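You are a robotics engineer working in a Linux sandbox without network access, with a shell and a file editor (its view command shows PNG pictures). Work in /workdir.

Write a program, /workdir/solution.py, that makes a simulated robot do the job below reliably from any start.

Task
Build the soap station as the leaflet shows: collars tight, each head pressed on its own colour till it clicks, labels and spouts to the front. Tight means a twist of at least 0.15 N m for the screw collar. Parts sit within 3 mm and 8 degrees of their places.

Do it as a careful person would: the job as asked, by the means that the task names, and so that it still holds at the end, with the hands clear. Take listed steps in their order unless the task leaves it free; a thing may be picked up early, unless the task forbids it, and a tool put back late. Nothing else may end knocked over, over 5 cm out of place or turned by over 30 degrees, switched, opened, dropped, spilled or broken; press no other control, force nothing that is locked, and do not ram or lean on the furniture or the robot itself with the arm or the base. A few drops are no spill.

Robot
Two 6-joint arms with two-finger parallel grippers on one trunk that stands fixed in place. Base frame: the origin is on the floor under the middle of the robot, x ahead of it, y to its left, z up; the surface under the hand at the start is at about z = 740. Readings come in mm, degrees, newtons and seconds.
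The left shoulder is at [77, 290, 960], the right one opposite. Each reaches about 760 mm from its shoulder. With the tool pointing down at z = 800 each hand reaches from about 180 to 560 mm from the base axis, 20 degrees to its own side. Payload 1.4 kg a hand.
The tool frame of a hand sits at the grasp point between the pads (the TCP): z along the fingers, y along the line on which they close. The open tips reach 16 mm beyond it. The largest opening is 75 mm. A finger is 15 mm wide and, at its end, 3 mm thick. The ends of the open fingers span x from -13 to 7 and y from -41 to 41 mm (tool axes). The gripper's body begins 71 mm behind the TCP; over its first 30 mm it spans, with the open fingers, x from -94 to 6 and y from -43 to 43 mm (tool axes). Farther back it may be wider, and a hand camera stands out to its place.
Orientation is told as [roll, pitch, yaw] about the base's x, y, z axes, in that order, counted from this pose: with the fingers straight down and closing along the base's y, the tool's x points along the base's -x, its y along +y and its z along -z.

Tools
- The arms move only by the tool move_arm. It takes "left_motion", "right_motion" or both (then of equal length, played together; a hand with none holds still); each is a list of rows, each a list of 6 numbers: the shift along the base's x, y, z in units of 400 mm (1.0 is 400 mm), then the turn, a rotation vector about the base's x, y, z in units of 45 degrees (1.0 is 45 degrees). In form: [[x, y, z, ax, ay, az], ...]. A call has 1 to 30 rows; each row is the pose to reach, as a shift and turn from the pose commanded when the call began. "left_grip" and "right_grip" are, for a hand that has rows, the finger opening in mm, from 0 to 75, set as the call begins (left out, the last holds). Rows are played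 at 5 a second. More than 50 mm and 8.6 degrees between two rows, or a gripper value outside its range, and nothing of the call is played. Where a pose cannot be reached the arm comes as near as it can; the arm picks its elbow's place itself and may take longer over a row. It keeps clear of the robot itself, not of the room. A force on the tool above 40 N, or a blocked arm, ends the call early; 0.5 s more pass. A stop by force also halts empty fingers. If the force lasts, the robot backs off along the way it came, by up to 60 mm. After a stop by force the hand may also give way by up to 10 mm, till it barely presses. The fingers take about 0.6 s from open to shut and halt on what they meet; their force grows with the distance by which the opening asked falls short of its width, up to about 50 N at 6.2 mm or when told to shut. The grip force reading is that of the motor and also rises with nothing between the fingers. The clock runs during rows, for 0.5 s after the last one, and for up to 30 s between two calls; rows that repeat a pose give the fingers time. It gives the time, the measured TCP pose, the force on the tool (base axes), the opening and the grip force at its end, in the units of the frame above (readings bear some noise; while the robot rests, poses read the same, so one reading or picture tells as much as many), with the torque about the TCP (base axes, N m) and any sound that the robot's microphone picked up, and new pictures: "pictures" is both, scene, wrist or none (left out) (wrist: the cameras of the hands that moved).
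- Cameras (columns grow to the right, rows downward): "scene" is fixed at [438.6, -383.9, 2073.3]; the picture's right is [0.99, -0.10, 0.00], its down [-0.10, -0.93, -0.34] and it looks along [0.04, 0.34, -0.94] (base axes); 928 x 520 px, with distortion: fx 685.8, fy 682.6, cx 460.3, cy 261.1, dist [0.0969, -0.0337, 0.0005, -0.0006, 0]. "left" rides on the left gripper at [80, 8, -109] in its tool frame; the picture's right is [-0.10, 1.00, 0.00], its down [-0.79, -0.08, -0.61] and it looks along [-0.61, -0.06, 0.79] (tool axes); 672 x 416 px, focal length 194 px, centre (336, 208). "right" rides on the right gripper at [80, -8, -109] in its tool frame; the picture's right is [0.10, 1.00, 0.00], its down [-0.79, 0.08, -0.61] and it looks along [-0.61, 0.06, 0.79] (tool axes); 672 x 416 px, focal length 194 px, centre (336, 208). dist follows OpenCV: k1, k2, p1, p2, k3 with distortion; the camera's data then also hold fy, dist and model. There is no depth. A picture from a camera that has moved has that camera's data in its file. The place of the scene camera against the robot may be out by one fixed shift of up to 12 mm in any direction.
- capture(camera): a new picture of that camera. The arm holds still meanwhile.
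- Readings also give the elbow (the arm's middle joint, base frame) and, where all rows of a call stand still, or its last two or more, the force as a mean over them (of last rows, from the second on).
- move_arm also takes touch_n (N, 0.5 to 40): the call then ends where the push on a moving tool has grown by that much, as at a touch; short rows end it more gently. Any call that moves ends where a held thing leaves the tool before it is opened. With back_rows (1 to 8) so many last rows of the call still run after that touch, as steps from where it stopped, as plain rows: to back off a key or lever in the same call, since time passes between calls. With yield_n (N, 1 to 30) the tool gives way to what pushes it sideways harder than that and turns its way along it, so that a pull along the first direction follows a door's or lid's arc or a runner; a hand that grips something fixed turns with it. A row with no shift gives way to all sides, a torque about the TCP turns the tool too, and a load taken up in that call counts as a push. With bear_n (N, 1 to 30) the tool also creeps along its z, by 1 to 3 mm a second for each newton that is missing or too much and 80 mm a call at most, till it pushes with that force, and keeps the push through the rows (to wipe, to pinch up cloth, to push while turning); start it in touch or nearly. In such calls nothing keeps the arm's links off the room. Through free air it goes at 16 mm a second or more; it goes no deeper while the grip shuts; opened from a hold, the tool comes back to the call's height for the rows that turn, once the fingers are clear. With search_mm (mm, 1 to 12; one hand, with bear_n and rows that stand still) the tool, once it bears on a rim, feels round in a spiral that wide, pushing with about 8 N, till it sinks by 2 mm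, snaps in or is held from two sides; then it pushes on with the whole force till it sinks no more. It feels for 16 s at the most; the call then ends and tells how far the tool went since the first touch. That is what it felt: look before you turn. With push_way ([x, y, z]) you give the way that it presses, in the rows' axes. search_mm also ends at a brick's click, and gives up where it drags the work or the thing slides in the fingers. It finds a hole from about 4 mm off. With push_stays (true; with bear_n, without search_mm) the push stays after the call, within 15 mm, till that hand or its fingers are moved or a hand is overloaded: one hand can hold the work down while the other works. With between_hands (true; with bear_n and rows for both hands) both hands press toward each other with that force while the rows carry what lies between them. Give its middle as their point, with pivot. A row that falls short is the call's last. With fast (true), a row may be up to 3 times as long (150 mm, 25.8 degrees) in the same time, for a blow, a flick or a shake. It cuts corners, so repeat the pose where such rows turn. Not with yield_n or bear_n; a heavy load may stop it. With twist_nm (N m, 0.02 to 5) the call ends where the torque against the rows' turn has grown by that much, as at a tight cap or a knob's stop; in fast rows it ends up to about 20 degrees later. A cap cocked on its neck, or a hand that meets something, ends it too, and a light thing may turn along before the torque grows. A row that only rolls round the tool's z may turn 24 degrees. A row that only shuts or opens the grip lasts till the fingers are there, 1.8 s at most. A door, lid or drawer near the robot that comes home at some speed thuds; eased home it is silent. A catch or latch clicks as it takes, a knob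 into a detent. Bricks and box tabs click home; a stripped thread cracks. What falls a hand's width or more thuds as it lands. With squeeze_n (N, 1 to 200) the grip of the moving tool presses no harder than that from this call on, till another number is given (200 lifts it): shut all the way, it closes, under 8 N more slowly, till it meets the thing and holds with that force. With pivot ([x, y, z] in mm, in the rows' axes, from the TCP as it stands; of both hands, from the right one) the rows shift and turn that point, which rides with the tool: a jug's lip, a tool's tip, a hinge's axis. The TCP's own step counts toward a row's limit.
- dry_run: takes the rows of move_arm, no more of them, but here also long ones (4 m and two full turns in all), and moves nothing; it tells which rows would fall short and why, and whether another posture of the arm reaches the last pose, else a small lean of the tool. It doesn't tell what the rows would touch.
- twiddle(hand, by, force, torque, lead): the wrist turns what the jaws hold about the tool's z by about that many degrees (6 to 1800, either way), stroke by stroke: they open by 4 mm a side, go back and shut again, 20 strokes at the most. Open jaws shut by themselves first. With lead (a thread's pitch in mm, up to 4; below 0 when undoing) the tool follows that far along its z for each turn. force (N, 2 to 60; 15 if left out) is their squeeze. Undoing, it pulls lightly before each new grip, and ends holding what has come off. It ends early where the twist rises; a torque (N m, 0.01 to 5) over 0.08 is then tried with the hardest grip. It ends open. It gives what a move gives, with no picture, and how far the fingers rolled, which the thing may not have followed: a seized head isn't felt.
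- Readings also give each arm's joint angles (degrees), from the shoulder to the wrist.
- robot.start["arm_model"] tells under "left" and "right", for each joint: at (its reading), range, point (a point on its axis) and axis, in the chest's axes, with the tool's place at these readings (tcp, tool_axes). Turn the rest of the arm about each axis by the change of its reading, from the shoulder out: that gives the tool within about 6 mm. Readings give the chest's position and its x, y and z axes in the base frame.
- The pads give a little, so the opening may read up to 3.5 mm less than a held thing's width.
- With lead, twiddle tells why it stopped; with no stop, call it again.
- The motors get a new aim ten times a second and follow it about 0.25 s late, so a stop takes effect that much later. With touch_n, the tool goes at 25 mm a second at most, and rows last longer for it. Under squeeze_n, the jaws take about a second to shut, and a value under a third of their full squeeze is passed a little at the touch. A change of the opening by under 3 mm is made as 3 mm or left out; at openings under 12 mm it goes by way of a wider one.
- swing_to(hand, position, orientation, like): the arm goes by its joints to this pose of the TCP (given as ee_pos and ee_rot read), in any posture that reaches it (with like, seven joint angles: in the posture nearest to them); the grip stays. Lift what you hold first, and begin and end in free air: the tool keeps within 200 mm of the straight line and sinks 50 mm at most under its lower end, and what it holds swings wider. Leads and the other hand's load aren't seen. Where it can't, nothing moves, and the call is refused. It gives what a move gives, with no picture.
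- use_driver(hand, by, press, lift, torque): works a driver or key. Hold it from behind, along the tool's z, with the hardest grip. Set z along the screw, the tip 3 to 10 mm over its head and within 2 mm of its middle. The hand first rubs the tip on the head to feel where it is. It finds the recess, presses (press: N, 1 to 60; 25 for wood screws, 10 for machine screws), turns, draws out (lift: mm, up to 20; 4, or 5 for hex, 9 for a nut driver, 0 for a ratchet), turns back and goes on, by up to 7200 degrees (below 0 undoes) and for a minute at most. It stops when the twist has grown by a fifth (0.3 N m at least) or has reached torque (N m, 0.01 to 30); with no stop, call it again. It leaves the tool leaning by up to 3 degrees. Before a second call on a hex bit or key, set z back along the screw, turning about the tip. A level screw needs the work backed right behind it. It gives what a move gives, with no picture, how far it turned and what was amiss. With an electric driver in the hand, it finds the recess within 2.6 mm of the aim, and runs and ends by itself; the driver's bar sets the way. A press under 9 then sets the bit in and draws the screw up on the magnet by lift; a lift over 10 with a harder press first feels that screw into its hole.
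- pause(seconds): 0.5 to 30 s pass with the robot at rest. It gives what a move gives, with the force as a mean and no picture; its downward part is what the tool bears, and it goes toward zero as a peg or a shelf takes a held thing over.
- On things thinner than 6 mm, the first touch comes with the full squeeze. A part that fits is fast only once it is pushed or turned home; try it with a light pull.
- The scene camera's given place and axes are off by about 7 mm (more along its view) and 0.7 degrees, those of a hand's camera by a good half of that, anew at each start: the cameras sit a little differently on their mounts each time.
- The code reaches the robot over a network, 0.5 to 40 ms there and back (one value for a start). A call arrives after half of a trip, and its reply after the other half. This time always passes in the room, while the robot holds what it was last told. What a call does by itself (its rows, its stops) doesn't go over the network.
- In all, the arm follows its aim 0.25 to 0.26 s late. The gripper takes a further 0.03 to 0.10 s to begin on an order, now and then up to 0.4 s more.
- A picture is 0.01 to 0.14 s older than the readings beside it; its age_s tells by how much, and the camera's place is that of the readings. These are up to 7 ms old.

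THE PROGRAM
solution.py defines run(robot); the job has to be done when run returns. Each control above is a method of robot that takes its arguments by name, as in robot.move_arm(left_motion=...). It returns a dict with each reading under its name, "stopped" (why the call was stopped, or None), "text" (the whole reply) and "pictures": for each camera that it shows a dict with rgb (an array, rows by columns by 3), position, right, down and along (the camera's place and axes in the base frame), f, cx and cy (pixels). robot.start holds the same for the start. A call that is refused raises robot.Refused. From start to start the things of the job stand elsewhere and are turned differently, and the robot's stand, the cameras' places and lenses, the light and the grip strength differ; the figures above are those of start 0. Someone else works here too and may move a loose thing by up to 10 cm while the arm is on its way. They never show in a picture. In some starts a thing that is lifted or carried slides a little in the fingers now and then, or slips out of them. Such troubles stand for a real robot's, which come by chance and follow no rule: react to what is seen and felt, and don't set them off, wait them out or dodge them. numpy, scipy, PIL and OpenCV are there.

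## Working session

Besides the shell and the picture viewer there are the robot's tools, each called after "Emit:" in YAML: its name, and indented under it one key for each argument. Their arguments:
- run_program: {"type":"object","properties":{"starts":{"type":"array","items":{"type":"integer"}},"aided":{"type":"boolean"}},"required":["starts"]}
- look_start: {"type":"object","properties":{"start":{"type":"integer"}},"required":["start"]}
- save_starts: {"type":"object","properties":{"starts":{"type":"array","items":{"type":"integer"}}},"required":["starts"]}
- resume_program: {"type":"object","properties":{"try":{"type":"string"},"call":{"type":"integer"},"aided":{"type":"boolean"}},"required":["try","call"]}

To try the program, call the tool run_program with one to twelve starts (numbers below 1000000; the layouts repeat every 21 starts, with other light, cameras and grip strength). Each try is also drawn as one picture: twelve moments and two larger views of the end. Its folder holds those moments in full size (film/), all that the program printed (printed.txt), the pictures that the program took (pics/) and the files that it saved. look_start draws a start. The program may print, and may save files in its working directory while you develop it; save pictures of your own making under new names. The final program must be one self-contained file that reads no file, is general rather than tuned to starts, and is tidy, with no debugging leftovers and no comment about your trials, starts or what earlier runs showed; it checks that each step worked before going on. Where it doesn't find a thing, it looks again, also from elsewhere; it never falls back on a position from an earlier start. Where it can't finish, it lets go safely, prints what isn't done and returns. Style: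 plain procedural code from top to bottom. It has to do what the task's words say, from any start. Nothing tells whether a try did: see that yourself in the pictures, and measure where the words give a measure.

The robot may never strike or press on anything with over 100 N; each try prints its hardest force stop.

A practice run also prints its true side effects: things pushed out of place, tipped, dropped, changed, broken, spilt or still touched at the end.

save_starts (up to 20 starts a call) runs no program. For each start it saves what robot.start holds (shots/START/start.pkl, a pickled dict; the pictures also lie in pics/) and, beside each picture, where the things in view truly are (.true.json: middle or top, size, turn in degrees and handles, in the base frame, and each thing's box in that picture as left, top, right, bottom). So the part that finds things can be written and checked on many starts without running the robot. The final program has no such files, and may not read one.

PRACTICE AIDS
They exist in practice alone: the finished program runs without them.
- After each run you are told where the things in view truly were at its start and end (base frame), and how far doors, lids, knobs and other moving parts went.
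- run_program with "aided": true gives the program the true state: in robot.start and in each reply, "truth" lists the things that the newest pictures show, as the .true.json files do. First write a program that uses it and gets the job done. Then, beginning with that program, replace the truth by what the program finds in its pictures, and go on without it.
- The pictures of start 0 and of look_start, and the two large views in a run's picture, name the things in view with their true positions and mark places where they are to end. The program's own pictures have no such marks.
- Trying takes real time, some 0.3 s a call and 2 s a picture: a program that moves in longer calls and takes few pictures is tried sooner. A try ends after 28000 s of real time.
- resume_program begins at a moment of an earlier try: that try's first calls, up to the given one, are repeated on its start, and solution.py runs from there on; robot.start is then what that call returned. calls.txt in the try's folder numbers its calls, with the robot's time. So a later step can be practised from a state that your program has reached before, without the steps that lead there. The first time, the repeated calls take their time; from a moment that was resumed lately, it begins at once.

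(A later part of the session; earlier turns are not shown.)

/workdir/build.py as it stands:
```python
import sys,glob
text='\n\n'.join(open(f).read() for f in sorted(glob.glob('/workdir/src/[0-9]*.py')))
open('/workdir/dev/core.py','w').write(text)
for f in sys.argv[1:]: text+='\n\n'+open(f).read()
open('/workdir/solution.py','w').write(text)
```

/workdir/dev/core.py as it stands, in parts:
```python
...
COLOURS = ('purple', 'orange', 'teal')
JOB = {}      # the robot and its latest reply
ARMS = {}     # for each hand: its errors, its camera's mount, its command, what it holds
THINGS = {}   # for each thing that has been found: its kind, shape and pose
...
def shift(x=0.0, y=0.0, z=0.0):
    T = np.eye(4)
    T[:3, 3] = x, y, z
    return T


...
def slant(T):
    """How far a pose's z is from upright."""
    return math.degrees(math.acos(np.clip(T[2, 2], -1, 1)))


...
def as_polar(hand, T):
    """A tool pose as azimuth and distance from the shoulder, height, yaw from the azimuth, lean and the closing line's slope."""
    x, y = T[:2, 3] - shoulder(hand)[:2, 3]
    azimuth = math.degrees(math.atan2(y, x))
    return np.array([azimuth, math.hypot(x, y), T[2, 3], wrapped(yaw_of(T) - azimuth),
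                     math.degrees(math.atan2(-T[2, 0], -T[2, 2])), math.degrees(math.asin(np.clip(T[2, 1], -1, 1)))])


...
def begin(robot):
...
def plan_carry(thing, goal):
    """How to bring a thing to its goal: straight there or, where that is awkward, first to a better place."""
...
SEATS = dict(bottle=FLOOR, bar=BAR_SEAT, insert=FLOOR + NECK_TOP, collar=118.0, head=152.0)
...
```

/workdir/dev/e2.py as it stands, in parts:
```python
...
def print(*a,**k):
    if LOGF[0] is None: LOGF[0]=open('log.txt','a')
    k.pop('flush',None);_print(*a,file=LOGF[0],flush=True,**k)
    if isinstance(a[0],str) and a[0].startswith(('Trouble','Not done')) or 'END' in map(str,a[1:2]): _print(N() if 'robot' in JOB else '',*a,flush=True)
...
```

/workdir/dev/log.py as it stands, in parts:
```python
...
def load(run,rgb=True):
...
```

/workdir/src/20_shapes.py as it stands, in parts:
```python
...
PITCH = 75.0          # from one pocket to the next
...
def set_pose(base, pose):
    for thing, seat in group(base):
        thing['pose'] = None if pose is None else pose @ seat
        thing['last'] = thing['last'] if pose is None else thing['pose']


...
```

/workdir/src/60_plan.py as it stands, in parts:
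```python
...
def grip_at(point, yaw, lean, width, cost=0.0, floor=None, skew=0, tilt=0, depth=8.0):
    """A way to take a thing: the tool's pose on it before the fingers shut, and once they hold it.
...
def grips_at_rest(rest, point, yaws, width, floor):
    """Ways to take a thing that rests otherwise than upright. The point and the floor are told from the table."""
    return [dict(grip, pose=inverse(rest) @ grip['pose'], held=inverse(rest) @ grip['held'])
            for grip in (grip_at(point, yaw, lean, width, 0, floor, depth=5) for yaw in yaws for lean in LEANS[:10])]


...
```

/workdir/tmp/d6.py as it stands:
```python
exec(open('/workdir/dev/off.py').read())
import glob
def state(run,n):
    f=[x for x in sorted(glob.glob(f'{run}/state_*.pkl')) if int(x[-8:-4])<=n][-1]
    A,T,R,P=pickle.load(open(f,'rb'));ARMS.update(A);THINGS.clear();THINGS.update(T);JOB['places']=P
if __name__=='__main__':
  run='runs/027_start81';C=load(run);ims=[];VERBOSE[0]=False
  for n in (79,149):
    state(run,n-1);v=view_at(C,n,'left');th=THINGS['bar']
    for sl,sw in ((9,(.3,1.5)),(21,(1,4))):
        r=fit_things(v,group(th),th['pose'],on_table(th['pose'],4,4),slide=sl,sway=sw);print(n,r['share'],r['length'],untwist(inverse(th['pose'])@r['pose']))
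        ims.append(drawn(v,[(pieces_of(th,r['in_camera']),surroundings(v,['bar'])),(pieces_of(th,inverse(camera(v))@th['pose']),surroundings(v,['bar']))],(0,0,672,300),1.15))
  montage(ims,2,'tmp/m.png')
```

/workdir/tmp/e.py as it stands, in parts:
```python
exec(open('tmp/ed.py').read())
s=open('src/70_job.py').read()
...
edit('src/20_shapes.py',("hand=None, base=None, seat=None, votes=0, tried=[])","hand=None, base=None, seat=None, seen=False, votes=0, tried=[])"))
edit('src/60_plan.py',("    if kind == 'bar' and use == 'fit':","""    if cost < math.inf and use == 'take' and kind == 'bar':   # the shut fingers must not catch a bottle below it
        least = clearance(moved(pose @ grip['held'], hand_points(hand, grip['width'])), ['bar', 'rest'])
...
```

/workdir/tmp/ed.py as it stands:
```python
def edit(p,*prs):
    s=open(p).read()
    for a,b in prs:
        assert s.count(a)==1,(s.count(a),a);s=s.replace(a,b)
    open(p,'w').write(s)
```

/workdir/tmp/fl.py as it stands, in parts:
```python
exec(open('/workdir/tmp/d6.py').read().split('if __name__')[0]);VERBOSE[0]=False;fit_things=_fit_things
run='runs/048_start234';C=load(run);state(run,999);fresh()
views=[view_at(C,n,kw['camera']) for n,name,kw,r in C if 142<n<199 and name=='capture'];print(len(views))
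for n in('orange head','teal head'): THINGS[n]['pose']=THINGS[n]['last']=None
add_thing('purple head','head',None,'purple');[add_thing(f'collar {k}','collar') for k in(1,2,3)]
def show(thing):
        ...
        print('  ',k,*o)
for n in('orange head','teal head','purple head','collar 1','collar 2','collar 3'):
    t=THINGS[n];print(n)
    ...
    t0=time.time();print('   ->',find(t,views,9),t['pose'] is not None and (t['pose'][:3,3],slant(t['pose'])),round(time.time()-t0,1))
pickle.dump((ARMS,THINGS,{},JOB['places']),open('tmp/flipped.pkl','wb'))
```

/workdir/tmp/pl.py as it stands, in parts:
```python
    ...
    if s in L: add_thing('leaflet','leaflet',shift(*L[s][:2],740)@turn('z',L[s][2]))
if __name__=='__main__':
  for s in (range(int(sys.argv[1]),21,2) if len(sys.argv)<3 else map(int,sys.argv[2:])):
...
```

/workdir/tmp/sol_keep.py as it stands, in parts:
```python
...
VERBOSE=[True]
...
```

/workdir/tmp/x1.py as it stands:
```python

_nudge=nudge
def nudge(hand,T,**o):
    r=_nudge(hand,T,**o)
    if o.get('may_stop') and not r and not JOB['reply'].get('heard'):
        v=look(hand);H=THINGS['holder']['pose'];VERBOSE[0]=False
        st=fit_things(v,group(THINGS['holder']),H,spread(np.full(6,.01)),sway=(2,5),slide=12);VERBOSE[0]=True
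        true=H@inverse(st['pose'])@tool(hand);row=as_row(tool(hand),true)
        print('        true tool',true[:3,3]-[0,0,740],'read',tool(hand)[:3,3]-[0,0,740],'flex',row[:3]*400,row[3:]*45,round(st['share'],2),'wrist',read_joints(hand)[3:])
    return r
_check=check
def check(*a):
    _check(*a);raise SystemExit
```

```bash
cd /workdir && cat src/40_find.py; cat dev/e2.py
```

```text
# ---------------------------------------------------------------- finding things

# For each paint: the least and the most of brightness, of redness and of yellowness.
TINTS = dict(table=((0.62, -0.08, -0.05), (2, 0.08, 0.17)), black=((0, -0.15, -0.25), (0.33, 0.15, 0.2)),
             purple=((0, 0.17, -1), (2, 2, 0.12)), orange=((0, 0.35, 0.52), (2, 2, 3)), teal=((0, -2, -2), (2, -0.18, -0.04)),
             wood=((0.28, 0.12, 0.2), (2, 0.35, 0.5)), label=((0.5, -0.13, -0.2), (2, 0.13, 0.12)),
             paper=((0.5, -0.1, -0.3), (2, 0.1, -0.045)), white=((0.6, -0.1, -0.3), (2, 0.1, -0.045)),
             bore=((0, -0.15, -0.25), (0.42, 0.22, 0.4)))
CELL = 4.0
PLAN = np.stack(np.meshgrid(np.arange(120, 920, CELL), np.arange(-700, 701, CELL), indexing='ij'), -1)
SYMMETRY = dict(holder=180, bottle=90, bar=180, block=180, collar=1)

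# How each kind may rest above the table, the usual way first. The bar lies on its rest, the table or the bottles.
RESTS = dict(bar=[shift(z=12), shift(), shift(z=FLOOR + NECK_TOP - 5)],
             bottle=[shift(), shift(-45, 0, 24) @ turn('y', 90)],
             insert=[shift(z=12) @ turn('y', 84.5)],
             collar=[shift(), shift(z=18) @ turn('y', 180), shift(-9, 0, 16.5) @ turn('y', 90)],
             head=[shift(), shift(z=17.7) @ turn('y', 180)]
             + [shift(-9 * s, 0, 13.3) @ turn('y', 90 * s) @ turn('z', 15 * s) for s in (1, -1)])


def painted(view, paint):
    """Which pixels may show this paint. Chrome is whatever does not look like the table."""
    if paint in ('chrome', 'mirror'):
        return 1 - painted(view, 'table')
    tones = view['tones']
    return cv2.inRange(np.dstack([tones[..., 0], tones[..., 1:] / (tones[..., :1] + 0.1)]), *TINTS[paint]) / np.float32(255)


def uncovered(view):
    """Which pixels show neither the hand nor a known thing."""
    mask = np.ones(view['tones'].shape[:2], np.uint8)
    for T, piece in surroundings(view):
        corners = moved(T, piece['corners'])
        if corners[:, 2].max() > 15:
            corners[:, 2] = np.maximum(corners[:, 2], 5)
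            cv2.fillConvexPoly(mask, cv2.convexHull(project(view, corners).round().astype(np.int32)), 0)
    return cv2.erode(mask, np.ones((5, 5))).astype(np.float32)


def evidence(views, plan, slices):
    """For each (paint, height), a map over the plan with the share of the views that show the paint there."""
    sums = np.zeros((len(slices), *plan.shape[:2], 2), np.float32)
    for view in views:
        free, from_room = uncovered(view), inverse(camera(view))
        layers = {paint: np.dstack([painted(view, paint) * free, free]) for paint in {paint for paint, _ in slices}}
        level = (plan @ from_room[:3, :2].T + from_room[:3, 3]).astype(np.float32)
        for total, (paint, z) in zip(sums, slices):
            points = level + np.float32((TABLE + z) * from_room[:3, 2])
            pixels = points[..., :2] / np.maximum(points[..., 2:], 1) * np.float32(view['f']) + np.float32(view['centre'])
            weight = np.minimum(1, (1.3 * view['f']) ** 2 / np.einsum('ijk,ijk->ij', points, points)) * (points[..., 2] > 15)
            total += cv2.remap(layers[paint], pixels, None, cv2.INTER_LINEAR) * weight[..., None]
    return sums[..., 0] / (sums[..., 1] + 0.15)


def stencils(thing, rest):
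    """Level cuts through a resting thing, as (paint, height): weights that add up to 1 on it and -1 round it."""
    half = int(np.linalg.norm(moved(rest, corners_of(thing['shape']))[:, :2], axis=1).max() / CELL) + 6
    x, y = np.mgrid[-half:half + 1, -half:half + 1] * CELL
    cuts = {}
    for member, seat in (item for item in group(thing) if item[0] is thing or item[0]['kind'] == 'bottle'):
        paint = member['colour'] or ('black' if member['kind'] == 'holder' else member['shape'][0]['paint'])
        pieces = [piece for piece in member['shape'] if piece['paint'] == paint]
        heights = moved(rest @ seat, corners_of(pieces))[:, 2]
        for z in heights.min() + np.ptp(heights) * np.array((0.15, 0.5, 0.83)):
            points = moved(inverse(rest @ seat), np.dstack([x, y, np.full(x.shape, z)]))
            inside = np.any([(points @ p['planes'][:, :3].T + p['planes'][:, 3]).max(-1) < 1 for p in pieces], axis=0)
            away = ndimage.distance_transform_edt(~inside) * CELL
            cuts[paint, z] = inside, (away > 5) & (away < 17)
    if thing['kind'] == 'collar' and slant(rest) < 45:
        bore, ring = np.hypot(x, y) < 5, np.abs(np.hypot(x, y) - 12) < 3
        cuts = {(paint, z): cuts[paint, z], ('bore', 18): (bore, ring), ('label', 18): (ring, bore)}
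    if thing['kind'] == 'collar' and slant(rest) > 135:
        cuts = {(paint, z): cuts[paint, z], ('bore', 18): (np.abs(np.hypot(x, y) - 10) < 2.5, cuts[paint, z][1])}
    if thing['kind'] == 'leaflet':
        front, ends = (np.abs(x) < 210) & (np.abs(y + 20) < 16), (np.abs(np.abs(x) - 225) < 10) & (np.abs(y) < 16)
        cuts = {(paint, 2): (inside, front | ends), ('table', 2): (front | ends, inside)}
    return {key: np.float32(on / on.sum() - off / off.sum()) for key, (on, off) in cuts.items() if on.any()}


def candidates(thing, views, rest, count, centre=(450, 0), reach=900):
    """The best few (score, pose) for a thing that rests in this way within reach of a point; 1 is the top score."""
    cuts = stencils(thing, rest)
    near = np.abs(PLAN - centre) < reach + thing['size']
    plan = PLAN[near[:, 0, 0]][:, near[0, :, 1]]
    maps = evidence(views, plan, list(cuts))
    allowed = (np.linalg.norm(plan - centre, axis=2) < reach) & (np.hypot(plan[..., 0] - 60, np.abs(plan[..., 1]) - 300) < 850)
    period = SYMMETRY.get(thing['kind'], 360) if abs(rest[2, 2]) > 0.7 and len(cuts) <= 3 else 360
    found = []
    for yaw in range(0, period, 4 if thing['size'] > 130 else 10):
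        score = 1
        for chart, cut in zip(maps, cuts.values()):
            turned = cv2.warpAffine(cut, cv2.getRotationMatrix2D((len(cut) // 2,) * 2, yaw, 1), cut.shape)
            score = score * np.maximum(cv2.filter2D(chart, -1, turned), 0.02) ** (1 / len(cuts))
        peaks = np.argwhere((score == cv2.dilate(score, np.ones((5, 5)))) & allowed & (score > 0.1))
        found += [(float(score[i, j]), plan[i, j], yaw) for i, j in peaks]
    best, gap = [], min(30, 0.6 * thing['size'])
    for score, place, yaw in sorted(found, key=lambda item: -item[0]):
        if len(best) < count and all(math.dist(place, p) > gap or abs(wrapped(yaw - a, period)) > 25 for _, p, a in best):
            best.append((score, place, yaw))
    return [(score, shift(*place, TABLE) @ turn('z', yaw) @ rest) for score, place, yaw in best]


def clearest(views, thing, pose, count):
    """The views that show most of a thing's outline at this pose."""
    def length(view):
        T = inverse(camera(view)) @ pose
        if not in_picture(view, T[:3, 3], -40):
            return 0
        return outline(view, [(T, piece) for piece in thing['shape']], hand_pieces(view))['weights'].sum()
    return [view for seen, view in sorted(zip(map(length, views), views), key=lambda item: -item[0])[:count] if seen > 8]


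def refined(views, thing, pose, doubt):
    """Fit a thing that rests on the table to several views. Gives its pose and the share of its outline found."""
    found, length = 0.0, 1e-6
    for number, view in enumerate(views + views[:1]):
        result = fit_things(view, group(thing), pose, doubt, slide=0 if number else 9, sway=(0.2, 1))
        pose, doubt = result['pose'], result['doubt'] + on_table(pose, 0.5, 0.5)
        found, length = found + result['share'] * result['length'], length + result['length']
    return pose, found / length


def on_table(pose, place, yaw):
    """The doubt about a thing that can only shift and turn on the table."""
    return spread((0.05, 0.05, yaw, place, place, 0.3), inverse(pose) @ shift(*pose[:3, 3]))


def turned_like(pose, other):
    """A pose, or the same turned round, whichever is more like another."""
    return pose @ turn('z', 180 * round((heading(other) - heading(pose)) / 180))


def find(thing, views, ways=1, **region):
    """Search the views for a thing on the table, in its first few ways of resting. Tells whether it was found."""
    set_pose(thing, None)
    found = []
    for rest in RESTS.get(thing['kind'], [shift()])[:ways]:
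        for score, guess in candidates(thing, views, rest, 8 if thing['kind'] == 'collar' else 3, **region):
            if thing['kind'] in ('holder', 'block') and thing['last'] is not None:
                guess = turned_like(guess, thing['last'])
            perched = rest[2, 3] > BAR_SEAT
            doubt = on_table(guess, 6, 12) + spread((8, 4, 0, 0, 0, 8)) * perched
            pose, share = refined(clearest(views, thing, guess, 3), thing, guess, doubt)
            if share > 0.35 and (score > 0.2 or thing['kind'] == 'holder'):
                found.append((score * share, pose if perched else upright(pose @ inverse(rest), TABLE) @ rest))
    if found:
        set_pose(thing, max(found, key=lambda item: item[0])[1])
        thing['votes'] = 0
        if thing['kind'] == 'bar' and abs(thing['pose'][2, 3] - TABLE - 12) < 1:
            add_thing('rest', 'rest', upright(thing['pose'], TABLE))
    return bool(found)


def looks_bare(view, thing):
    """Whether a view shows mostly table where a thing should be."""
    T = inverse(camera(view)) @ thing['pose']
    points = moved(T, thing['skin'])
    pixels = project(view, points[in_picture(view, points)])
    hit = cast(rays(view, pixels), [(T, piece) for piece in thing['shape']] + surroundings(view, [thing['name']]))[1]
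    own = (hit >= 0) & (hit < len(thing['shape']))
    return own.any() and sample(painted(view, 'table'), pixels[None, own]).mean() > 0.4


def is_gone(view, thing):
    """Whether a view shows that a thing is no longer where it was. The holder's steel mirrors the table."""
    result = fit_things(view, group(thing), thing['pose'], on_table(thing['pose'], 4, 4), slide=9, sway=(0.3, 1.5))
    return result['length'] > 40 and result['share'] < 0.25 and (thing['kind'] == 'holder' or looks_bare(view, thing))


def ends_amiss(view, pose):
    """Over how many mm the bar begins or ends elsewhere than at this pose; a shift along itself hardly shows at its edges."""
    places = np.array([(x, y, 11) for x in range(-174, 175, 4) for y in (-16, 16)])
    points = moved(inverse(camera(view)) @ pose, places)
    pixels = project(view, points)
    free = in_picture(view, points) & (cast(rays(view, pixels), surroundings(view, ['bar', 'rest']))[1] < 0)
    table, black = (sample(painted(view, paint), pixels[None])[0] for paint in ('table', 'black'))
    return 2 * np.where(np.abs(places[:, 0]) < 135, table, black)[free].sum()


def tally(view, thing, T, paints):
    """How many pixels would show these paints on a thing's front, for a pose in the camera's axes, and how many do."""
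    corners = corners_of(piece for piece in thing['shape'] if piece['paint'] in paints)
    sight = inverse(T)[:3, 3] - corners.mean(0)
    pixels = project(view, moved(T, corners)[in_picture(view, moved(T, corners), -60)])
    counts = np.zeros(2)
    if len(pixels) and -sight[1] > 0.3 * np.linalg.norm(sight):
        low, high = np.clip([pixels.min(0), pixels.max(0) + 1], 0, view['tones'].shape[1::-1]).astype(int)
        step = max(1, round(math.sqrt(np.prod(high - low) / 900)))
        rows, columns = np.mgrid[low[1]:high[1]:step, low[0]:high[0]:step].reshape(2, -1)
        own = [(T, piece) for piece in thing['shape']]
        hit = cast(rays(view, np.c_[columns, rows]), own + surroundings(view, [thing['name']]))[1]
        for number, piece in enumerate(thing['shape']):
            if piece['paint'] in paints:
                shown = painted(view, piece['paint'])[rows, columns][hit == number]
                counts += step ** 2 * np.array([len(shown), shown.sum()])
    return counts


def front_votes(thing, view):
    """For each turn that leaves a bottle's or the holder's outline as it is: how much a view speaks for it."""
    paints, par = (COLOURS, 0.15) if thing['kind'] == 'holder' else (['label'], 0.2)
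    result = fit_thing(view, thing, on_table(thing['pose'], 1, 1), slide=15, sway=(0.5, 3))
    due, seen = np.transpose([tally(view, thing, result['in_camera'] @ turn('z', yaw), paints)
                              for yaw in range(0, 360, SYMMETRY[thing['kind']])])
    return (seen / par - due) / (due + 150) * (result['share'] > 0.3)


def find_front(thing, views):
    """Turn a bottle's or the holder's pose so that its label or name plates are most likely in front."""
    votes = thing['votes'] + sum(front_votes(thing, view) for view in views)
    set_pose(thing, thing['pose'] @ turn('z', votes.argmax() * SYMMETRY[thing['kind']]))
    thing['votes'] = np.roll(votes, -votes.argmax())


def front_in_doubt(thing):
    return thing['kind'] in ('holder', 'bottle') and thing['votes'][0] < thing['votes'][1:].max() + 0.5
# development wrappers: logging, snapshots, resuming
import pickle,json,glob
RESUME=json.load(open('/workdir/tmp/resume.json')) if os.path.exists('/workdir/tmp/resume.json') else {}
_print=print;LOGF=[None]
def print(*a,**k):
    if LOGF[0] is None: LOGF[0]=open('log.txt','a')
    k.pop('flush',None);_print(*a,file=LOGF[0],flush=True,**k)
    if isinstance(a[0],str) and a[0].startswith(('Trouble','Not done')) or 'END' in map(str,a[1:2]): _print(N() if 'robot' in JOB else '',*a,flush=True)
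def N(): return JOB['robot'].n+JOB.get('n0',0)
def truth_of(kind_name,near=None):
    ts=[t for t in JOB.get('truth',[]) if kind_name in t['name']]
    return min(ts,key=lambda t:np.linalg.norm(np.subtract(t['centre'],near))) if ts else None
TN=dict(bottle='bottle',bar='locking bar',insert='pump insert',collar='collar',head='pump head')
_look=look
def look(hand):
    moves=[]
    for _ in range(5):
        before, JOB['reply'] = read_pose(hand), JOB['robot'].pause(seconds=0.5);moves.append(round(apart(before,read_pose(hand)),1))
        if moves[-1]<1.2: break
    if len(moves)>1: print(f'    {N()} SWING',moves)
    pic=JOB['robot'].capture(camera=hand);v=make_view(hand,pic['pictures'][hand]);v['n']=N()
    if 'truth' in pic:
        JOB['truth']=pic['truth'];h=truth_of('station holder',(0,0,0))
        if h: JOB['H']=shift(*h['centre'][:2],740)@turn('z',h['yaw'])
        th=JOB.get('part')
        if th and 'H' in JOB and not JOB.get('quiet'):
            t=truth_of(TN[th['kind']],tool(hand)[:3,3])
            if t: print(f"    {N()} TRUE {t['name']} on holder",moved(inverse(JOB['H']),t['centre'])[:2],'foot',t['foot_top_z'][0]-740,'yaw',round(wrapped(t['yaw']-heading(JOB['H']))),'tilt',t['tilt'],flush=True)
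    return v
_send=send
def send(hand,commands,may_stop=False,**o):
    try: return _send(hand,commands,may_stop,**o)
    finally:
        r=JOB['reply']
        if JOB.get('loud') or r['stopped'] or r.get('heard') or 'out of reach' in r['text']:
            T=true_pose(hand,backward(hand,inverse(shoulder(hand))@ARMS[hand]['command'])[0],ARMS[hand]['errors']);p=tool(hand)
            print(f"      {N()} z {p[2,3]-740:.1f} lag",-shortfall(hand,T)[3:]+ARMS[hand]['trim'][3:],'yaw',round(as_polar(hand,p)[3]),'F',r[hand+'_contact_force'],'Mz',r[hand+'_torque'][2],'op',r[hand+'_opening'],r['stopped'] or '',r.get('heard') or '','OOR' if 'out of reach' in r['text'] else '',flush=True)
def traced(name,loud=None,quiet=None,show=lambda *a:''):
    f=globals()[name]
    def g(*a,**k):
        old=JOB.get('loud'),JOB.get('quiet'),VERBOSE[0];t0=time.process_time()
        if loud is not None: JOB['loud']=loud
        if quiet is not None: JOB['quiet']=quiet;VERBOSE[0]=not quiet
        print(f'{N()} {name}',show(*a),flush=True)
        try: return f(*a,**k)
        finally: JOB['loud'],JOB['quiet'],VERBOSE[0]=old
    globals()[name]=g
def _show_take(hand,thing,grip):
    JOB['part']=thing;return f"{hand} {thing['name']} w{grip['width']} {as_polar(hand,thing['pose']@grip['pose'])} in thing {as_polar('left',shoulder('left')@shift(300)@grip['pose'])[3:]}"
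traced('take',show=_show_take);traced('survey',quiet=True);traced('look_round',quiet=True);traced('search',quiet=True,show=lambda t,v:t['name']);traced('take_stock',quiet=True)
traced('lower',loud=True);traced('wiggle',loud=True);traced('push_down',loud=True);traced('press',show=lambda t,s:t['name']);traced('tighten',loud=True);traced('line_up',loud=False,show=lambda h,s:as_polar(h,THINGS['holder']['pose']@s@ARMS[h]['grasp']));traced('check');traced('set_down');traced('let_go',loud=False)
traced('make_sure_of_front',quiet=True,show=lambda t,v:t['name']);traced('check_label',quiet=True)
_see_station=see_station
def see_station(view,*a):
    st,d=_see_station(view,*a)
    if view['held']:
        P=inverse(st)@camera(view)@inverse(view['grasp']@ARMS[view['hand']]['mount']);msg=''
        th=THINGS[view['held']];t=truth_of(TN[th['kind']],tool(view['hand'])[:3,3]) if 'H' in JOB else None
        if t:
            c=corners_of(th['shape']);e=moved(P,(c.min(0)+c.max(0))/2)-moved(inverse(JOB['H']),t['centre'])
            a=yaw_of(inverse(st)@tool(view['hand']));msg=f"ERR {th['kind']} {moved(turn('z',-a),e)} lean {as_polar(view['hand'],tool(view['hand']))[4]:.0f}"
        print('    EST',view['held'],P[:3,3],round(heading(P),1),msg)
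    return st,d
_see_held=see_held
def see_held(view,*a):
    s=_see_held(view,*a)
    print('    HELD z',round((tool(view['hand'])@inverse(view['grasp']))[2,3]-740,1),'sunk',round(s,1));return s
_recover=recover
def recover(*a):
    if JOB.get('saved')==N(): return _recover(*a)
    JOB['saved']=N();pickle.dump((ARMS,THINGS,{},JOB['places']),open(f'state_{N():04d}.pkl','wb'));print(N(),'state',round(JOB['reply']['time_s']),'s cpu',round(time.process_time()),flush=True)
    _recover(*a)
_run=run
def run(robot):
    robot=Log(robot)
    if RESUME and robot.start['time_s']>1:
        A,T,R,P=pickle.load(open(f"/workdir/{RESUME['try']}/state_{RESUME['call']:04d}.pkl",'rb'));ARMS.update(A);THINGS.update(T)
        for a in A.values(): a.setdefault('shut',False)
        for t in T.values():
            for k,v in dict(tried=[],seen=True,fast=True,clicked=False,turned=0,votes=np.array([9.,0,0,0])).items(): t.setdefault(k,v)
        JOB.update(robot=robot,reply=robot.start,places=P,n0=RESUME['call']);fresh()
        global survey,begin
        survey=lambda:None;begin=lambda r:None
    if 'EXPERIMENT' in globals(): return EXPERIMENT(robot)
    _run(robot);print(N(),'END',round(JOB['reply']['time_s']),'s; fitted',len(group(THINGS['holder']))-1)
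```

```bash
cd /workdir && sed -n 28,215p src/70_job.py
```

```text
        make_sure_of_front(thing, [view])
        raise Trouble(f"the label of the {thing['name']} is on another side")


def see_loose(view, thing, pose, doubt, slide=0):
    """Correct the pose of a thing that is to be taken. Gives the pose and the doubt that is left.

    Close up, without a slide, it may show too poorly for that and yet be there.
    """
    base = THINGS[thing['base'] or thing['name']]
    members = [(other, inverse(thing['seat']) @ seat) for other, seat in group(base)] if thing['base'] else group(base)
    result = fit_things(view, members, pose, doubt, slide=slide)
    if result['share'] < 0.25 and result['length'] > 40:
        result = fit_things(view, members, pose, doubt, slide=21, sway=(0.7, 4))
    if result['share'] > 0.25 and apart(result['pose'], thing['pose']) < 20:
        return result['pose'], result['doubt']
    if slide or looks_bare(view, thing):
        raise lost(thing)
    return pose, doubt


def see_held(view, slack=1):
    """Correct the grasp by a picture: the thing may have sunk or swung between the fingers, a big one also shifted.

    Gives how far it has sunk.
    """
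    arm, thing = ARMS[view['hand']], THINGS[view['held']]
    pose = camera(view) @ inverse(arm['grasp'] @ arm['mount'])
    pads = arm['grasp'] @ shift(z=8)
    swing = (6, 4, 8) if thing['kind'] == 'bar' else (0.5, 3, 0.5)
    doubt = (spread((*swing, 0.8, 0.4, 0.8), pads) + spread((0, 0, 3, 0, 0, 4), shift(*pads[:3, 3]))
             + spread((0, 0, 0, slack, 0, slack), pads) * (thing['size'] > 110))
    result = fit_thing(view, thing, doubt, pose, sway=(0, 0), slide=9)
    if result['share'] < 0.42 and result['length'] > 40 and thing['size'] > 60:
        others = [fit_thing(view, thing, doubt, raised(pose @ pads @ turn('y', swung) @ inverse(pads), -sunk), sway=(0, 0), slide=9)
                  for sunk, swung in itertools.product((0, 10, 20, 30), (0, -10, 10, -22, 22))]
        best = max(others, key=lambda other: other['share'] * (other['length'] > 30))
        result = best if best['share'] > max(0.36, result['share'] + 0.1) else result
    if result['share'] < 0.3:
        return 0
    view['grasp'] = arm['grasp'] = inverse(arm['mount'] @ result['in_camera'])
    return ((pose - result['pose']) @ pads)[2, 3]


def holds(hand):
    return JOB['reply'][hand + '_opening'] > 6


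def shut(hand, thing, grip, squeeze):
    play(hand, [], grip=0, rest=6, squeeze_n=squeeze)
    if not (holds(hand) and grip['width'] * 0.7 - 3 < JOB['reply'][hand + '_opening'] < grip['width'] + 6):
        play(hand, [], grip=grip['opening'], rest=3)
        raise Trouble(f"the fingers missed the {thing['name']}")


def let_go(hand, rise):
    """Open the fingers and go up."""
    T = tool(hand)
    play(hand, [], grip=min(75, JOB['reply'][hand + '_opening'] + 12), rest=4)
    ARMS[hand].update(held=None, grasp=None)
    glide(hand, lifted(T, rise))


def take(hand, thing, grip):
    arm, lift = ARMS[hand], LIFT[thing['kind']]
    thing['tried'].append((hand, thing['pose'] @ grip['pose']))
    travel(hand, lifted(thing['pose'] @ grip['pose'], min(lift, 70)), grip['opening'])
    view = look(hand)
    take_stock(view, thing['pose'][:3, 3])
    eye = inverse(thing['pose']) @ camera(view)
    pose, doubt = see_loose(view, thing, thing['pose'], on_table(thing['pose'], 4, 3) + spread((0.3, 0.3, 0.3, 1, 1, 1), eye)
                            + spread((0, 0, 0, 0, 0, 2), inverse(upright(thing['pose'], 0)) @ thing['pose']), slide=12)
    if thing['kind'] == 'bottle':
        check_label(view, thing)
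    if thing['kind'] == 'bar' and len(thing['tried']) < 3 and ends_amiss(view, pose) > 13:
        raise lost(thing)
    for attempt in range(3):
        descend(hand, pose @ grip['pose'], 9)
        pose, doubt = see_loose(look(hand), thing, pose, doubt)
        miss = (inverse(pose @ grip['pose']) @ tool(hand))[:3, 3]
        if np.abs(miss).max() < 2.5:
            break
    if np.abs(miss).max() > 6:
        raise Trouble(f"the fingers do not get to the {thing['name']}")
    shut(hand, thing, grip, SQUEEZE[thing['kind']])
    miss = inverse(pose @ grip['pose']) @ tool(hand)
    arm.update(held=thing['name'], grasp=grip['held'] @ miss @ shift(y=-miss[1, 3]))
    thing.update(hand=hand, seen=False, pose=pose @ grip['pose'] @ inverse(grip['held']))
    glide(hand, lifted(tool(hand), lift))
    if not holds(hand):
        raise dropped(hand)
    if see_held(look(hand), 4 if grip['skew'] else 1) > 12:
        raise Trouble(f"the {thing['name']} has slid down in the fingers")


def lower(hand, T, start, end, run_up=12):
    """Go down towards a pose, from one height above it to another, until something holds the tool back."""
    descend(hand, raised(T, start), run_up)
    for height in np.linspace(start, end, math.ceil((start - end) / 4) + 1)[1:]:
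        nudge(hand, raised(T, height))
        lag = -shortfall(hand, raised(T, height))[5]
        if lag > 4.5:
            nudge(hand, raised(T, height + lag - 1))
            return


def wiggle(hand, T):
    """Sway the tool while it bears lightly, for as long as that brings it down towards a pose."""
    before, level = math.inf, -shortfall(hand, T)[5]
    while level < before - 2:
        low = braced(hand, raised(T, max(0, level - 5)), 3)
        play(hand, [shift(*low[:3, 3]) @ shift(6 * math.cos(a), 6 * math.sin(a)) @ turn('z', 2 * math.sin(1.5 * a))
                    @ shift(*-low[:3, 3]) @ low for a in np.linspace(0, 4 * math.pi, 25)] + [low])
        before, level = level, -shortfall(hand, T)[5]
    nudge(hand, raised(T, level - 1))


def beside(T, ahead, aside):
    """A level shift, ahead and aside as a tool with this pose points."""
    return shift(*moved(turn('z', yaw_of(T)), (ahead, aside, 0)))


def work_in(hand, T):
    """Lower the bar, whose holes have little play. While it is held back, lift it a little and come down again nearby."""
    start, run_up = ENTRY['bar'], 12
    for offset in ((0, 0), (-1.5, 0), (0, 1.5), (0, -1.5), (1.5, 0), (-2, 2), (-2, -2), (2, 2), (2, -2)):
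        lower(hand, beside(T, *offset) @ T, start, LOWEST['bar'], run_up)
        if -shortfall(hand, T)[5] < 21:   # it is past the necks
            wiggle(hand, T)
        if -shortfall(hand, T)[5] < 11:
            break
        start, run_up = 3 - shortfall(hand, T)[5], 6


def feel_in(hand, T, start, end):
    """Lower an insert from one height above a pose to another. While it is held back, come down again nearby.

    Its distance from the camera is least sure. Gives the shift that let it in.
    """
    for offset in ((0, 0), (-4, 0), (4, 0), (0, -3), (0, 3), (-8, 0), (8, 0)):
        lower(hand, beside(T, *offset) @ T, start, end, 6)
        if -shortfall(hand, T)[5] < end + 9:
            return beside(T, *offset)
        nudge(hand, raised(beside(T, *offset) @ T, start + 4))
    glide(hand, raised(T, HOVER['insert']))
    raise Trouble(f"the {ARMS[hand]['held']} does not go in")


def set_down(hand, pose):
    """Put the held thing down on its way, or back where it came from."""
    thing = THINGS[ARMS[hand]['held']]
    travel(hand, lifted(pose @ ARMS[hand]['grasp'], LIFT[thing['kind']]))
    see_held(look(hand))
    lower(hand, pose @ ARMS[hand]['grasp'], 10, -6)
    if apart(pose, thing['pose']) > 1:
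        thing.update(base=None, seat=None)
    thing.update(hand=None, pose=pose, last=pose)
    let_go(hand, LIFT[thing['kind']])


def see_station(view, station=None, doubt=None):
    """Where the holder lies for this hand in this posture, and the doubt about it. An earlier result may be given."""
    holder = THINGS['holder']
    if station is not None:
        result = fit_things(view, group(holder), station, doubt, sway=(0.2, 1.2))
        if result['share'] > 0.2 or not any(looks_bare(view, thing) for thing, _ in group(holder) if thing['kind'] == 'bottle'):
            return result['pose'], result['doubt']
    for sway, slide in (((0.5, 2.5), 6), ((1.5, 6), 21)):
        result = fit_things(view, group(holder), holder['pose'], spread(np.full(6, 0.01)), sway=sway, slide=slide)
        if result['share'] > 0.25 or result['length'] < 25:
            return result['pose'], result['doubt']
    raise lost(holder)


def see_place(view, station, seat):
    """Where a part is to go: the bottle and what is already on it have some play."""
    stack = [(thing, inverse(seat) @ place) for thing, place in group(THINGS['holder'])[1:]
             if thing['kind'] in ('bottle', 'collar') and abs(place[0, 3] - seat[0, 3]) < 10]
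    if not stack:
        return station @ seat
    return fit_things(view, stack, station @ seat, spread((0.2, 0.2, 0.5, 0.6, 0.6, 0.1)), sway=(0, 0))['pose']


def viewpoints(hand, goal):
    """From where a seat is looked at, as shifts of the held part from its goal; the last is straight above it.

    The bar hides the holder unless it is held aside, and a hand that leans far has to draw back to see it.
    """
```

```bash
cd /workdir && cat dev/off.py dev/e1.py dev/aid.py | head -120; ls runs/046_start250/state* runs/048_start234/; tail -5 runs/048_start234/calls.txt; cat dev/x1.py
```

```text
"offline helpers"
import sys,pickle,types;sys.path.insert(0,'/workdir/dev');sys.path.insert(0,'/workdir/tmp')
exec(open('/workdir/dev/core.py').read());exec(open('/workdir/dev/aid.py').read());exec(open('/workdir/dev/e1.py').read())
from log import load
from m import montage
def view_at(C,n,h):
    k=max(i for i in range(n+1) if h+'_ee_pos' in C[i][3]);JOB['reply']=C[k][3];return dict(make_view(h,C[n][3]['pictures'][h]),n=n)
def drawn(view,items,box=(120,0,560,300),sc=2,gamma=.7):
    x0,y0,x1,y1=box
    im=cv2.resize(np.ascontiguousarray((255*(view['rgb'][y0:y1,x0:x1,::-1]/255)**gamma).astype(np.uint8)),None,fx=sc,fy=sc,interpolation=cv2.INTER_CUBIC)
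    for k,(own,others) in enumerate(items):
        for u in outline(view,own,others)['pixels']: cv2.circle(im,tuple(np.round(((u-[x0,y0]+.5)*sc-.5)*16).astype(int)),14,[(0,255,0),(255,255,0),(0,0,255)][k%3],-1,cv2.LINE_AA,4)
    return im
def pieces_of(thing,T): return [(T,p) for p in thing['shape']]
def fresh():
    for n,t in list(THINGS.items()):
        u=add_thing(n,t['kind'],t['pose'],t['colour']);t.update(shape=u['shape'],skin=u['skin']);THINGS[n]=t
def save_state(name):
    import pickle;pickle.dump((ARMS,THINGS,JOB['robot'].n),open('/workdir/tmp/'+name+'.pkl','wb'))
def load_state(robot,name):
    import pickle;A,T,n=pickle.load(open('/workdir/tmp/'+name+'.pkl','rb'));ARMS.update(A);THINGS.update(T);JOB.update(robot=robot,reply=robot.start);fresh()
_fit_things=fit_things
VERBOSE=[True]
def fit_things(view,members,guess,doubt,**o):
    r=_fit_things(view,members,guess,doubt,**o)
    if VERBOSE[0]:
        names=[t['name'] for t,_ in members]
        print('   ',view.get('n'),'fit',names[0],len(names),round(r['share'],2),round(r['length']),untwist(inverse(guess)@r['pose']),flush=True)
        view.setdefault('items',[]).append(([(r['in_camera']@P,p) for t,P in members for p in t['shape']],surroundings(view,names)))
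        overlay(view,view['items'],f"{view['n']:03d}")
    return r
import sys,os,time;sys.path.insert(0,'/workdir/dev')
from log import Log
np.set_printoptions(precision=1,suppress=True,linewidth=170)
COL={'soap':'purple','lotion':'orange','gel':'teal'}
def from_truth(ts):
    k=dict(insert=0,collar=0,head=0)
    for t in ts:
        n=t['name'];T=shift(*t['centre'][:2],t['foot_top_z'][0])@turn('z',t['yaw'])
        if n=='soap station holder': add_thing('holder','holder',T)
        elif n=='locking bar': add_thing('bar','bar',T)
        elif n=='pump holder': add_thing('block','block',T)
        elif 'bottle' in n: c=COL[n.split()[0]];add_thing(c+' bottle','bottle',T,c)
        elif n=='pump insert': k['insert']+=1;add_thing(f"insert {k['insert']}",'insert',raised(T,95.5))
        elif n=='screw collar': k['collar']+=1;add_thing(f"collar {k['collar']}",'collar',T)
        elif n=='pump head': c=COLOURS[k['head']];k['head']+=1;add_thing(c+' head','head',T@shift(y=13.2),c)
def say(tag,hand,T=None):
    r=JOB['reply'];e=''
    if T is not None: row=as_row(T,tool(hand));e=f'err {row[:3]*400} {row[3:]*45}'
    print(JOB['robot'].n,tag,e,'F',r[hand+'_contact_force'],'M',r[hand+'_torque'],'op',r[hand+'_opening'],r[hand+'_grasp_force'],r['stopped'] or '',{k:v for k,v in r.items() if not k.startswith(('left_','right_','chest','pictures','text','stopped','truth','time_s'))} or '',flush=True)
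def overlay(view,items,name,sc=2.5):
    im=np.clip(view['tones'][...,0]*190,0,255).astype(np.uint8)
    im=view['rgb'][:,:,::-1] if 'rgb' in view else np.dstack([im]*3)
    im=cv2.resize(np.ascontiguousarray(im[:300,120:560]),None,fx=sc,fy=sc,interpolation=cv2.INTER_CUBIC)
    for k,(own,others) in enumerate(items):
        for u in outline(view,own,others)['pixels']: cv2.circle(im,tuple(np.round(((u-[120,0]+.5)*sc-.5)*16).astype(int)),12,[(0,255,0),(255,255,0),(0,0,255)][k%3],-1,cv2.LINE_AA,4)
    os.makedirs('ov',exist_ok=True);cv2.imwrite(f'ov/{name}.jpg',im)
_make_view=make_view
def make_view(hand,picture):
    return dict(_make_view(hand,picture),rgb=picture['rgb'],n=getattr(JOB.get('robot'),'n',0))
def saved_truth(s):
    import json;ts={}
    for c in('scene','left','right'):
        for t in json.load(open(f'/workdir/shots/{s}/pics/000_{c}.true.json'))['things']: ts[t['name'],tuple(t['centre'])]=t
    from_truth(ts.values())
_say=say
def say(tag,hand,T=None):
    JOB['reply']={k:v for k,v in JOB['reply'].items() if 'allow a turn' not in k};_say(tag,hand,T)
runs/046_start250/state_0069.pkl
runs/046_start250/state_0107.pkl
runs/046_start250/state_0110.pkl
runs/046_start250/state_0146.pkl
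runs/046_start250/state_0148.pkl
runs/046_start250/state_0183.pkl
runs/046_start250/state_0185.pkl
runs/046_start250/state_0187.pkl
runs/046_start250/state_0189.pkl
runs/046_start250/state_0191.pkl
runs/046_start250/state_0410.pkl
runs/046_start250/state_0415.pkl
runs/046_start250/state_0417.pkl
runs/046_start250/state_0460.pkl
runs/046_start250/state_0462.pkl
runs/046_start250/state_0507.pkl
runs/046_start250/state_0509.pkl
runs/046_start250/state_0534.pkl
runs/046_start250/state_0722.pkl

runs/048_start234/:
calls.pkl
calls.txt
film
film.png
im
log.txt
pics
printed.txt
solution.py
state_0280.pkl
276 436.0 s pause
277 436.0 s capture
278 439.2 s move_arm
279 440.2 s pause
280 440.3 s capture
def EXPERIMENT(robot):
    "drop small parts from a carry and see how they land"
    VERBOSE[0]=False;rng=np.random.default_rng(1)
    def truth(kind,near):
        ts=[]
        park('left');park('right')
        for c in ('scene','left','right'): ts+=robot.capture(camera=c).get('truth',[])
        ts=[t for t in ts if TN[kind] in t['name'] and not any(o['kind']==kind and o['pose'] is not None and o['hand'] is None and math.dist(o['pose'][:2,3],t['centre'][:2])<22 for o in THINGS.values())]
        return min(ts,key=lambda t:math.dist(t['centre'][:2],near[:2])) if ts else None
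    live=[n for n,t in THINGS.items() if t['kind'] in('collar','head')]
    for rnd in range(5):
      for name in list(live):
        thing=THINGS[name]
        try:
            thing['tried']=[];takes=usable(thing,[thing['pose']],'take');spots=free_spots(thing)
            plan=first_with_way(thing,carries(thing,takes,usable(thing,spots[0]+spots[1],'leave',takes)))
            if not plan: live.remove(name);_print(name,'no plan');continue
            hand=plan['hand'];take(hand,thing,plan['grip']);T=raised(plan['goal']@ARMS[hand]['grasp'],rng.uniform(110,170))
            travel(hand,shift(-30)@T);op=JOB['reply'][hand+'_opening']+4;ARMS[hand].update(held=None,grasp=None)
            play(hand,[shift(x-30)@T@turn('z',x/5) for x in(15,30,45,60,75,90)],grip=op,rest=5,may_stop=True)
            thing.update(hand=None,pose=None);park(hand);t=truth(thing['kind'],T[:3,3])
            _print(N(),name,'from',round(T[2,3]-740),t and (t['centre'],t['tilt'],t['yaw'],t['foot_top_z'],round(math.dist(t['centre'][:2],T[:2,3]))),flush=True)
            if t is None: live.remove(name);del THINGS[name];continue
            P=shift(*t['centre'][:2],740)@turn('z',t['yaw'])@shift(y=13.2*(thing['kind']=='head' and t['tilt']<10));set_pose(thing,P)
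            if t['tilt']>10: live.remove(name)
        except Trouble as e: _print(name,e);live.remove(name);back_off();empty_hands()
    _print(N(),'survey');survey_views()
    for t in list(THINGS.values()):
        if t['kind'] in('collar','head') and t['name'] not in live and t['pose'] is not None: _print(N(),t['name']);list(views_of((*t['pose'][:2,3],760),count=3))
    pickle.dump((ARMS,THINGS,{},JOB['places']),open(f'state_{N():04d}.pkl','wb'));_print(N())
```

```bash
cd /workdir && python build.py && cat > tmp/rt.py <<'EOF'
exec(open('/workdir/tmp/d6.py').read().split('if __name__')[0]);VERBOSE[0]=False;fit_things=_fit_things
run='runs/048_start234';C=load(run)
st=pickle.load(open('/workdir/shots/3/start.pkl','rb'));begin(types.SimpleNamespace(start=st))
A,T,R,P=pickle.load(open('tmp/flipped.pkl','rb'));ARMS.update(A);THINGS.clear();THINGS.update(T);JOB['places']=P
meets_body=lambda h,p:False
H=THINGS['holder']
for name in ('orange head','teal head','purple head','collar 1','collar 2','collar 3'):
    th=THINGS[name];i=COLOURS.index(th['colour']) if th['colour'] else 1;seat=shift((i-1)*PITCH,0,SEATS[th['kind']])
    old=th['pose'];print(name,old[:3,3],slant(old))
    for k in range(6):
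        t0=time.process_time();p=plan_carry(th,H['pose']@seat)
        if p is None: print('   NONE',round(time.process_time()-t0,1));break
        print('   ',p['hand'],'relay' in p,round(p['cost']),'w',p['grip']['width'],'take',as_polar(p['hand'],p['start']@p['grip']['pose']),'put',as_polar(p['hand'],p['goal']@p['grip']['held']),'slant',round(slant(p['goal'])),round(time.process_time()-t0,1),flush=True)
        if 'relay' not in p: break
        set_pose(th,p['goal'])
    set_pose(th,old)
EOF
(timeout 280 python tmp/rt.py > tmp/rt.out 2>&1 &) ; timeout 250 python tmp/pl.py 0 0 7 19 2>&1 | tail; cat tmp/rt.out
```

```text
0  boL:4/40 boL:2/20 boR:0/-0 baL:9/30 inL:23/70 inR:23/78 inR:24/85 coR:10/40 coR:3/20 coR:5/40 heL*RELAY:15/-20 heR:7/40 heL:11/-20 heR:2/20 27 s
7  boLn:7/20 boLn:15/78 boL*RELAY:7/40 boR:3/20 baL*RELAY:44/50t16s10 baL:4/15 inR:21/50 inR:21/50 inR:21/50 coR:3/20 coR:5/40 coR:4/30 heL:3/30 heL:2/10 heL:2/20 26 s
19  boLn:7/10 boL:0/-0 boL:0/-0 baL:6/15 inL:23/78 inR:27/85 inR:24/85 coR:4/30 coR:3/20 coR:3/20 heL:4/-30 heL:3/-0 heL:0/-0 25 s
orange head [354.8 254.  757.7] 180.0
    left True 12 w 23 take [ -7.6 300.7 767.5  70.8 -40.    0. ] put [ -3.2 291.  760.4  63.2  50.    0. ] slant 90 7.6
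    left True 17 w 52.5 take [  0.8 317.6 760.5  59.2 -40.    0. ] put [ -1.9 310.9 761.6  76.9  50.    0. ] slant 0 1.8
    left False 6 w 27 take [  0.5 297.2 763.  -45.5  30.    0. ] put [-41.  499.7 915.  -21.6  30.    0. ] slant 0 0.7
teal head [441.6 215.  757.7] 180.0
    left True 9 w 23 take [-11.9 383.8 766.7 -32.6  50.    0. ] put [-35.8 334.2 761.7 -84.2 -40.    0. ] slant 90 7.9
    left True 25 w 52.5 take [-30.4 319.5 759.7 -89.6  50.    0. ] put [-34.5 322.6 762.9 -70.5 -40.    0. ] slant 0 1.9
    left False 9 w 52.5 take [-34.5 322.6 762.9 -70.5 -40.    0. ] put [-31.5 486.6 914.9 118.8 -40.    0. ] slant 0 1.7
purple head [ 356.7 -248.   757.7] 180.0
    right True 9 w 23 take [ 11.5 298.6 766.7 -72.3  50.    0. ] put [ 32.2 270.7 761.7 -92.2 -40.    0. ] slant 90 7.7
    left True 17 w 52.5 take [-65.1 479.  759.7   5.1  50.    0. ] put [-34.5 322.6 762.9 -70.5 -40.    0. ] slant 0 2.6
    right False 3 w 27 take [ 56.2 504.9 762.5  93.8  10.    0. ] put [ 29.1 406.4 914.5 -46.7  10.    0. ] slant 0 1.2
collar 1 [ 412.3 -263.7  758. ] 180.0
    right True 10 w 33 take [  4.8 355.4 762.  -79.9 -40.    0. ] put [ -1.3 393.6 763.6 -58.7  50.    0. ] slant 90 2.2
    right True 21 w 33 take [ -1.3 393.6 763.6 -58.7  50.    0. ] put [ 48.3 330.8 763.6  41.7  50.    0. ] slant 90 5.8
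    left True 13 w 33 take [-56.1 394.1 761.6 -33.9  50.    0. ] put [-33.6 333.2 762.  -86.4 -40.    0. ] slant 0 3.1
    right False 2 w 33 take [ 56.3 502.  763.    3.7  20.    0. ] put [ 35.2 462.2 881.   22.2  20.    0. ] slant 0 1.8
collar 2 [ 331.8 -307.8  758. ] 180.0
    right True 10 w 33 take [ -3.  274.4 762.  -68.6 -40.    0. ] put [ -3.8 434.4 763.6 -56.2  50.    0. ] slant 90 1.9
    right True 21 w 33 take [ -3.8 434.4 763.6 -56.2  50.    0. ] put [ 48.3 330.8 763.6  41.7  50.    0. ] slant 90 5.4
    left True 13 w 33 take [-56.1 394.1 761.6 -33.9  50.    0. ] put [-33.6 333.2 762.  -86.4 -40.    0. ] slant 0 2.9
    right False 2 w 33 take [ 56.3 502.  763.    3.7  20.    0. ] put [ 35.2 462.2 881.   22.2  20.    0. ] slant 0 1.8
collar 3 [210.3  72.7 758. ] 180.0
    right True 10 w 33 take [  67.1  399.1  762.  -112.2  -40.     0. ] put [ -3.8 434.4 763.6 -56.2  50.    0. ] slant 90 2.1
    right True 21 w 33 take [ -3.8 434.4 763.6 -56.2  50.    0. ] put [ 53.5 359.1 763.6   6.5  50.    0. ] slant 90 5.6
    left True 13 w 33 take [-51.9 367.  761.6 -68.1  50.    0. ] put [-38.5 328.7 762.  -81.5 -40.    0. ] slant 0 3.0
    right False 2 w 33 take [ 57.  474.3 763.    3.   20.    0. ] put [ 35.2 462.2 881.   22.2  20.    0. ] slant 0 1.8
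```

```bash
cd /workdir && python - <<'EOF'
exec(open('tmp/ed.py').read())
edit('src/60_plan.py',
('''(grip_at(point, yaw, lean, width, 0, floor, depth=5) for yaw''','''(grip_at(point, yaw, lean, width, 40, floor, depth=5) for yaw'''))
EOF
python build.py && timeout 200 python tmp/rt.py | cut -c1-60 | head -14; echo '{"try":"runs/046_start250","call":509}' > tmp/resume.json; python build.py dev/aid.py dev/e1.py dev/e2.py
```

```text
orange head [354.8 254.  757.7] 180.0
    left True 52 w 23 take [ -7.6 300.7 767.5  70.8 -40.    
    left True 57 w 52.5 take [  0.8 317.6 760.5  59.2 -40.  
    left False 6 w 27 take [  0.5 297.2 763.  -45.5  30.    
teal head [441.6 215.  757.7] 180.0
    left True 49 w 23 take [-11.9 383.8 766.7 -32.6  50.    
    left True 65 w 52.5 take [-30.4 319.5 759.7 -89.6  50.  
    left False 11 w 27 take [-32.4 334.7 762.9  47.4 -20.   
purple head [ 356.7 -248.   757.7] 180.0
    right True 49 w 23 take [ 11.5 298.6 766.7 -72.3  50.   
    left True 57 w 52.5 take [-65.1 479.  759.7   5.1  50.  
    right False 3 w 27 take [ 56.2 504.9 762.5  93.8  10.   
collar 1 [ 412.3 -263.7  758. ] 180.0
    right True 50 w 33 take [  4.8 355.4 762.  -79.9 -40.   
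```

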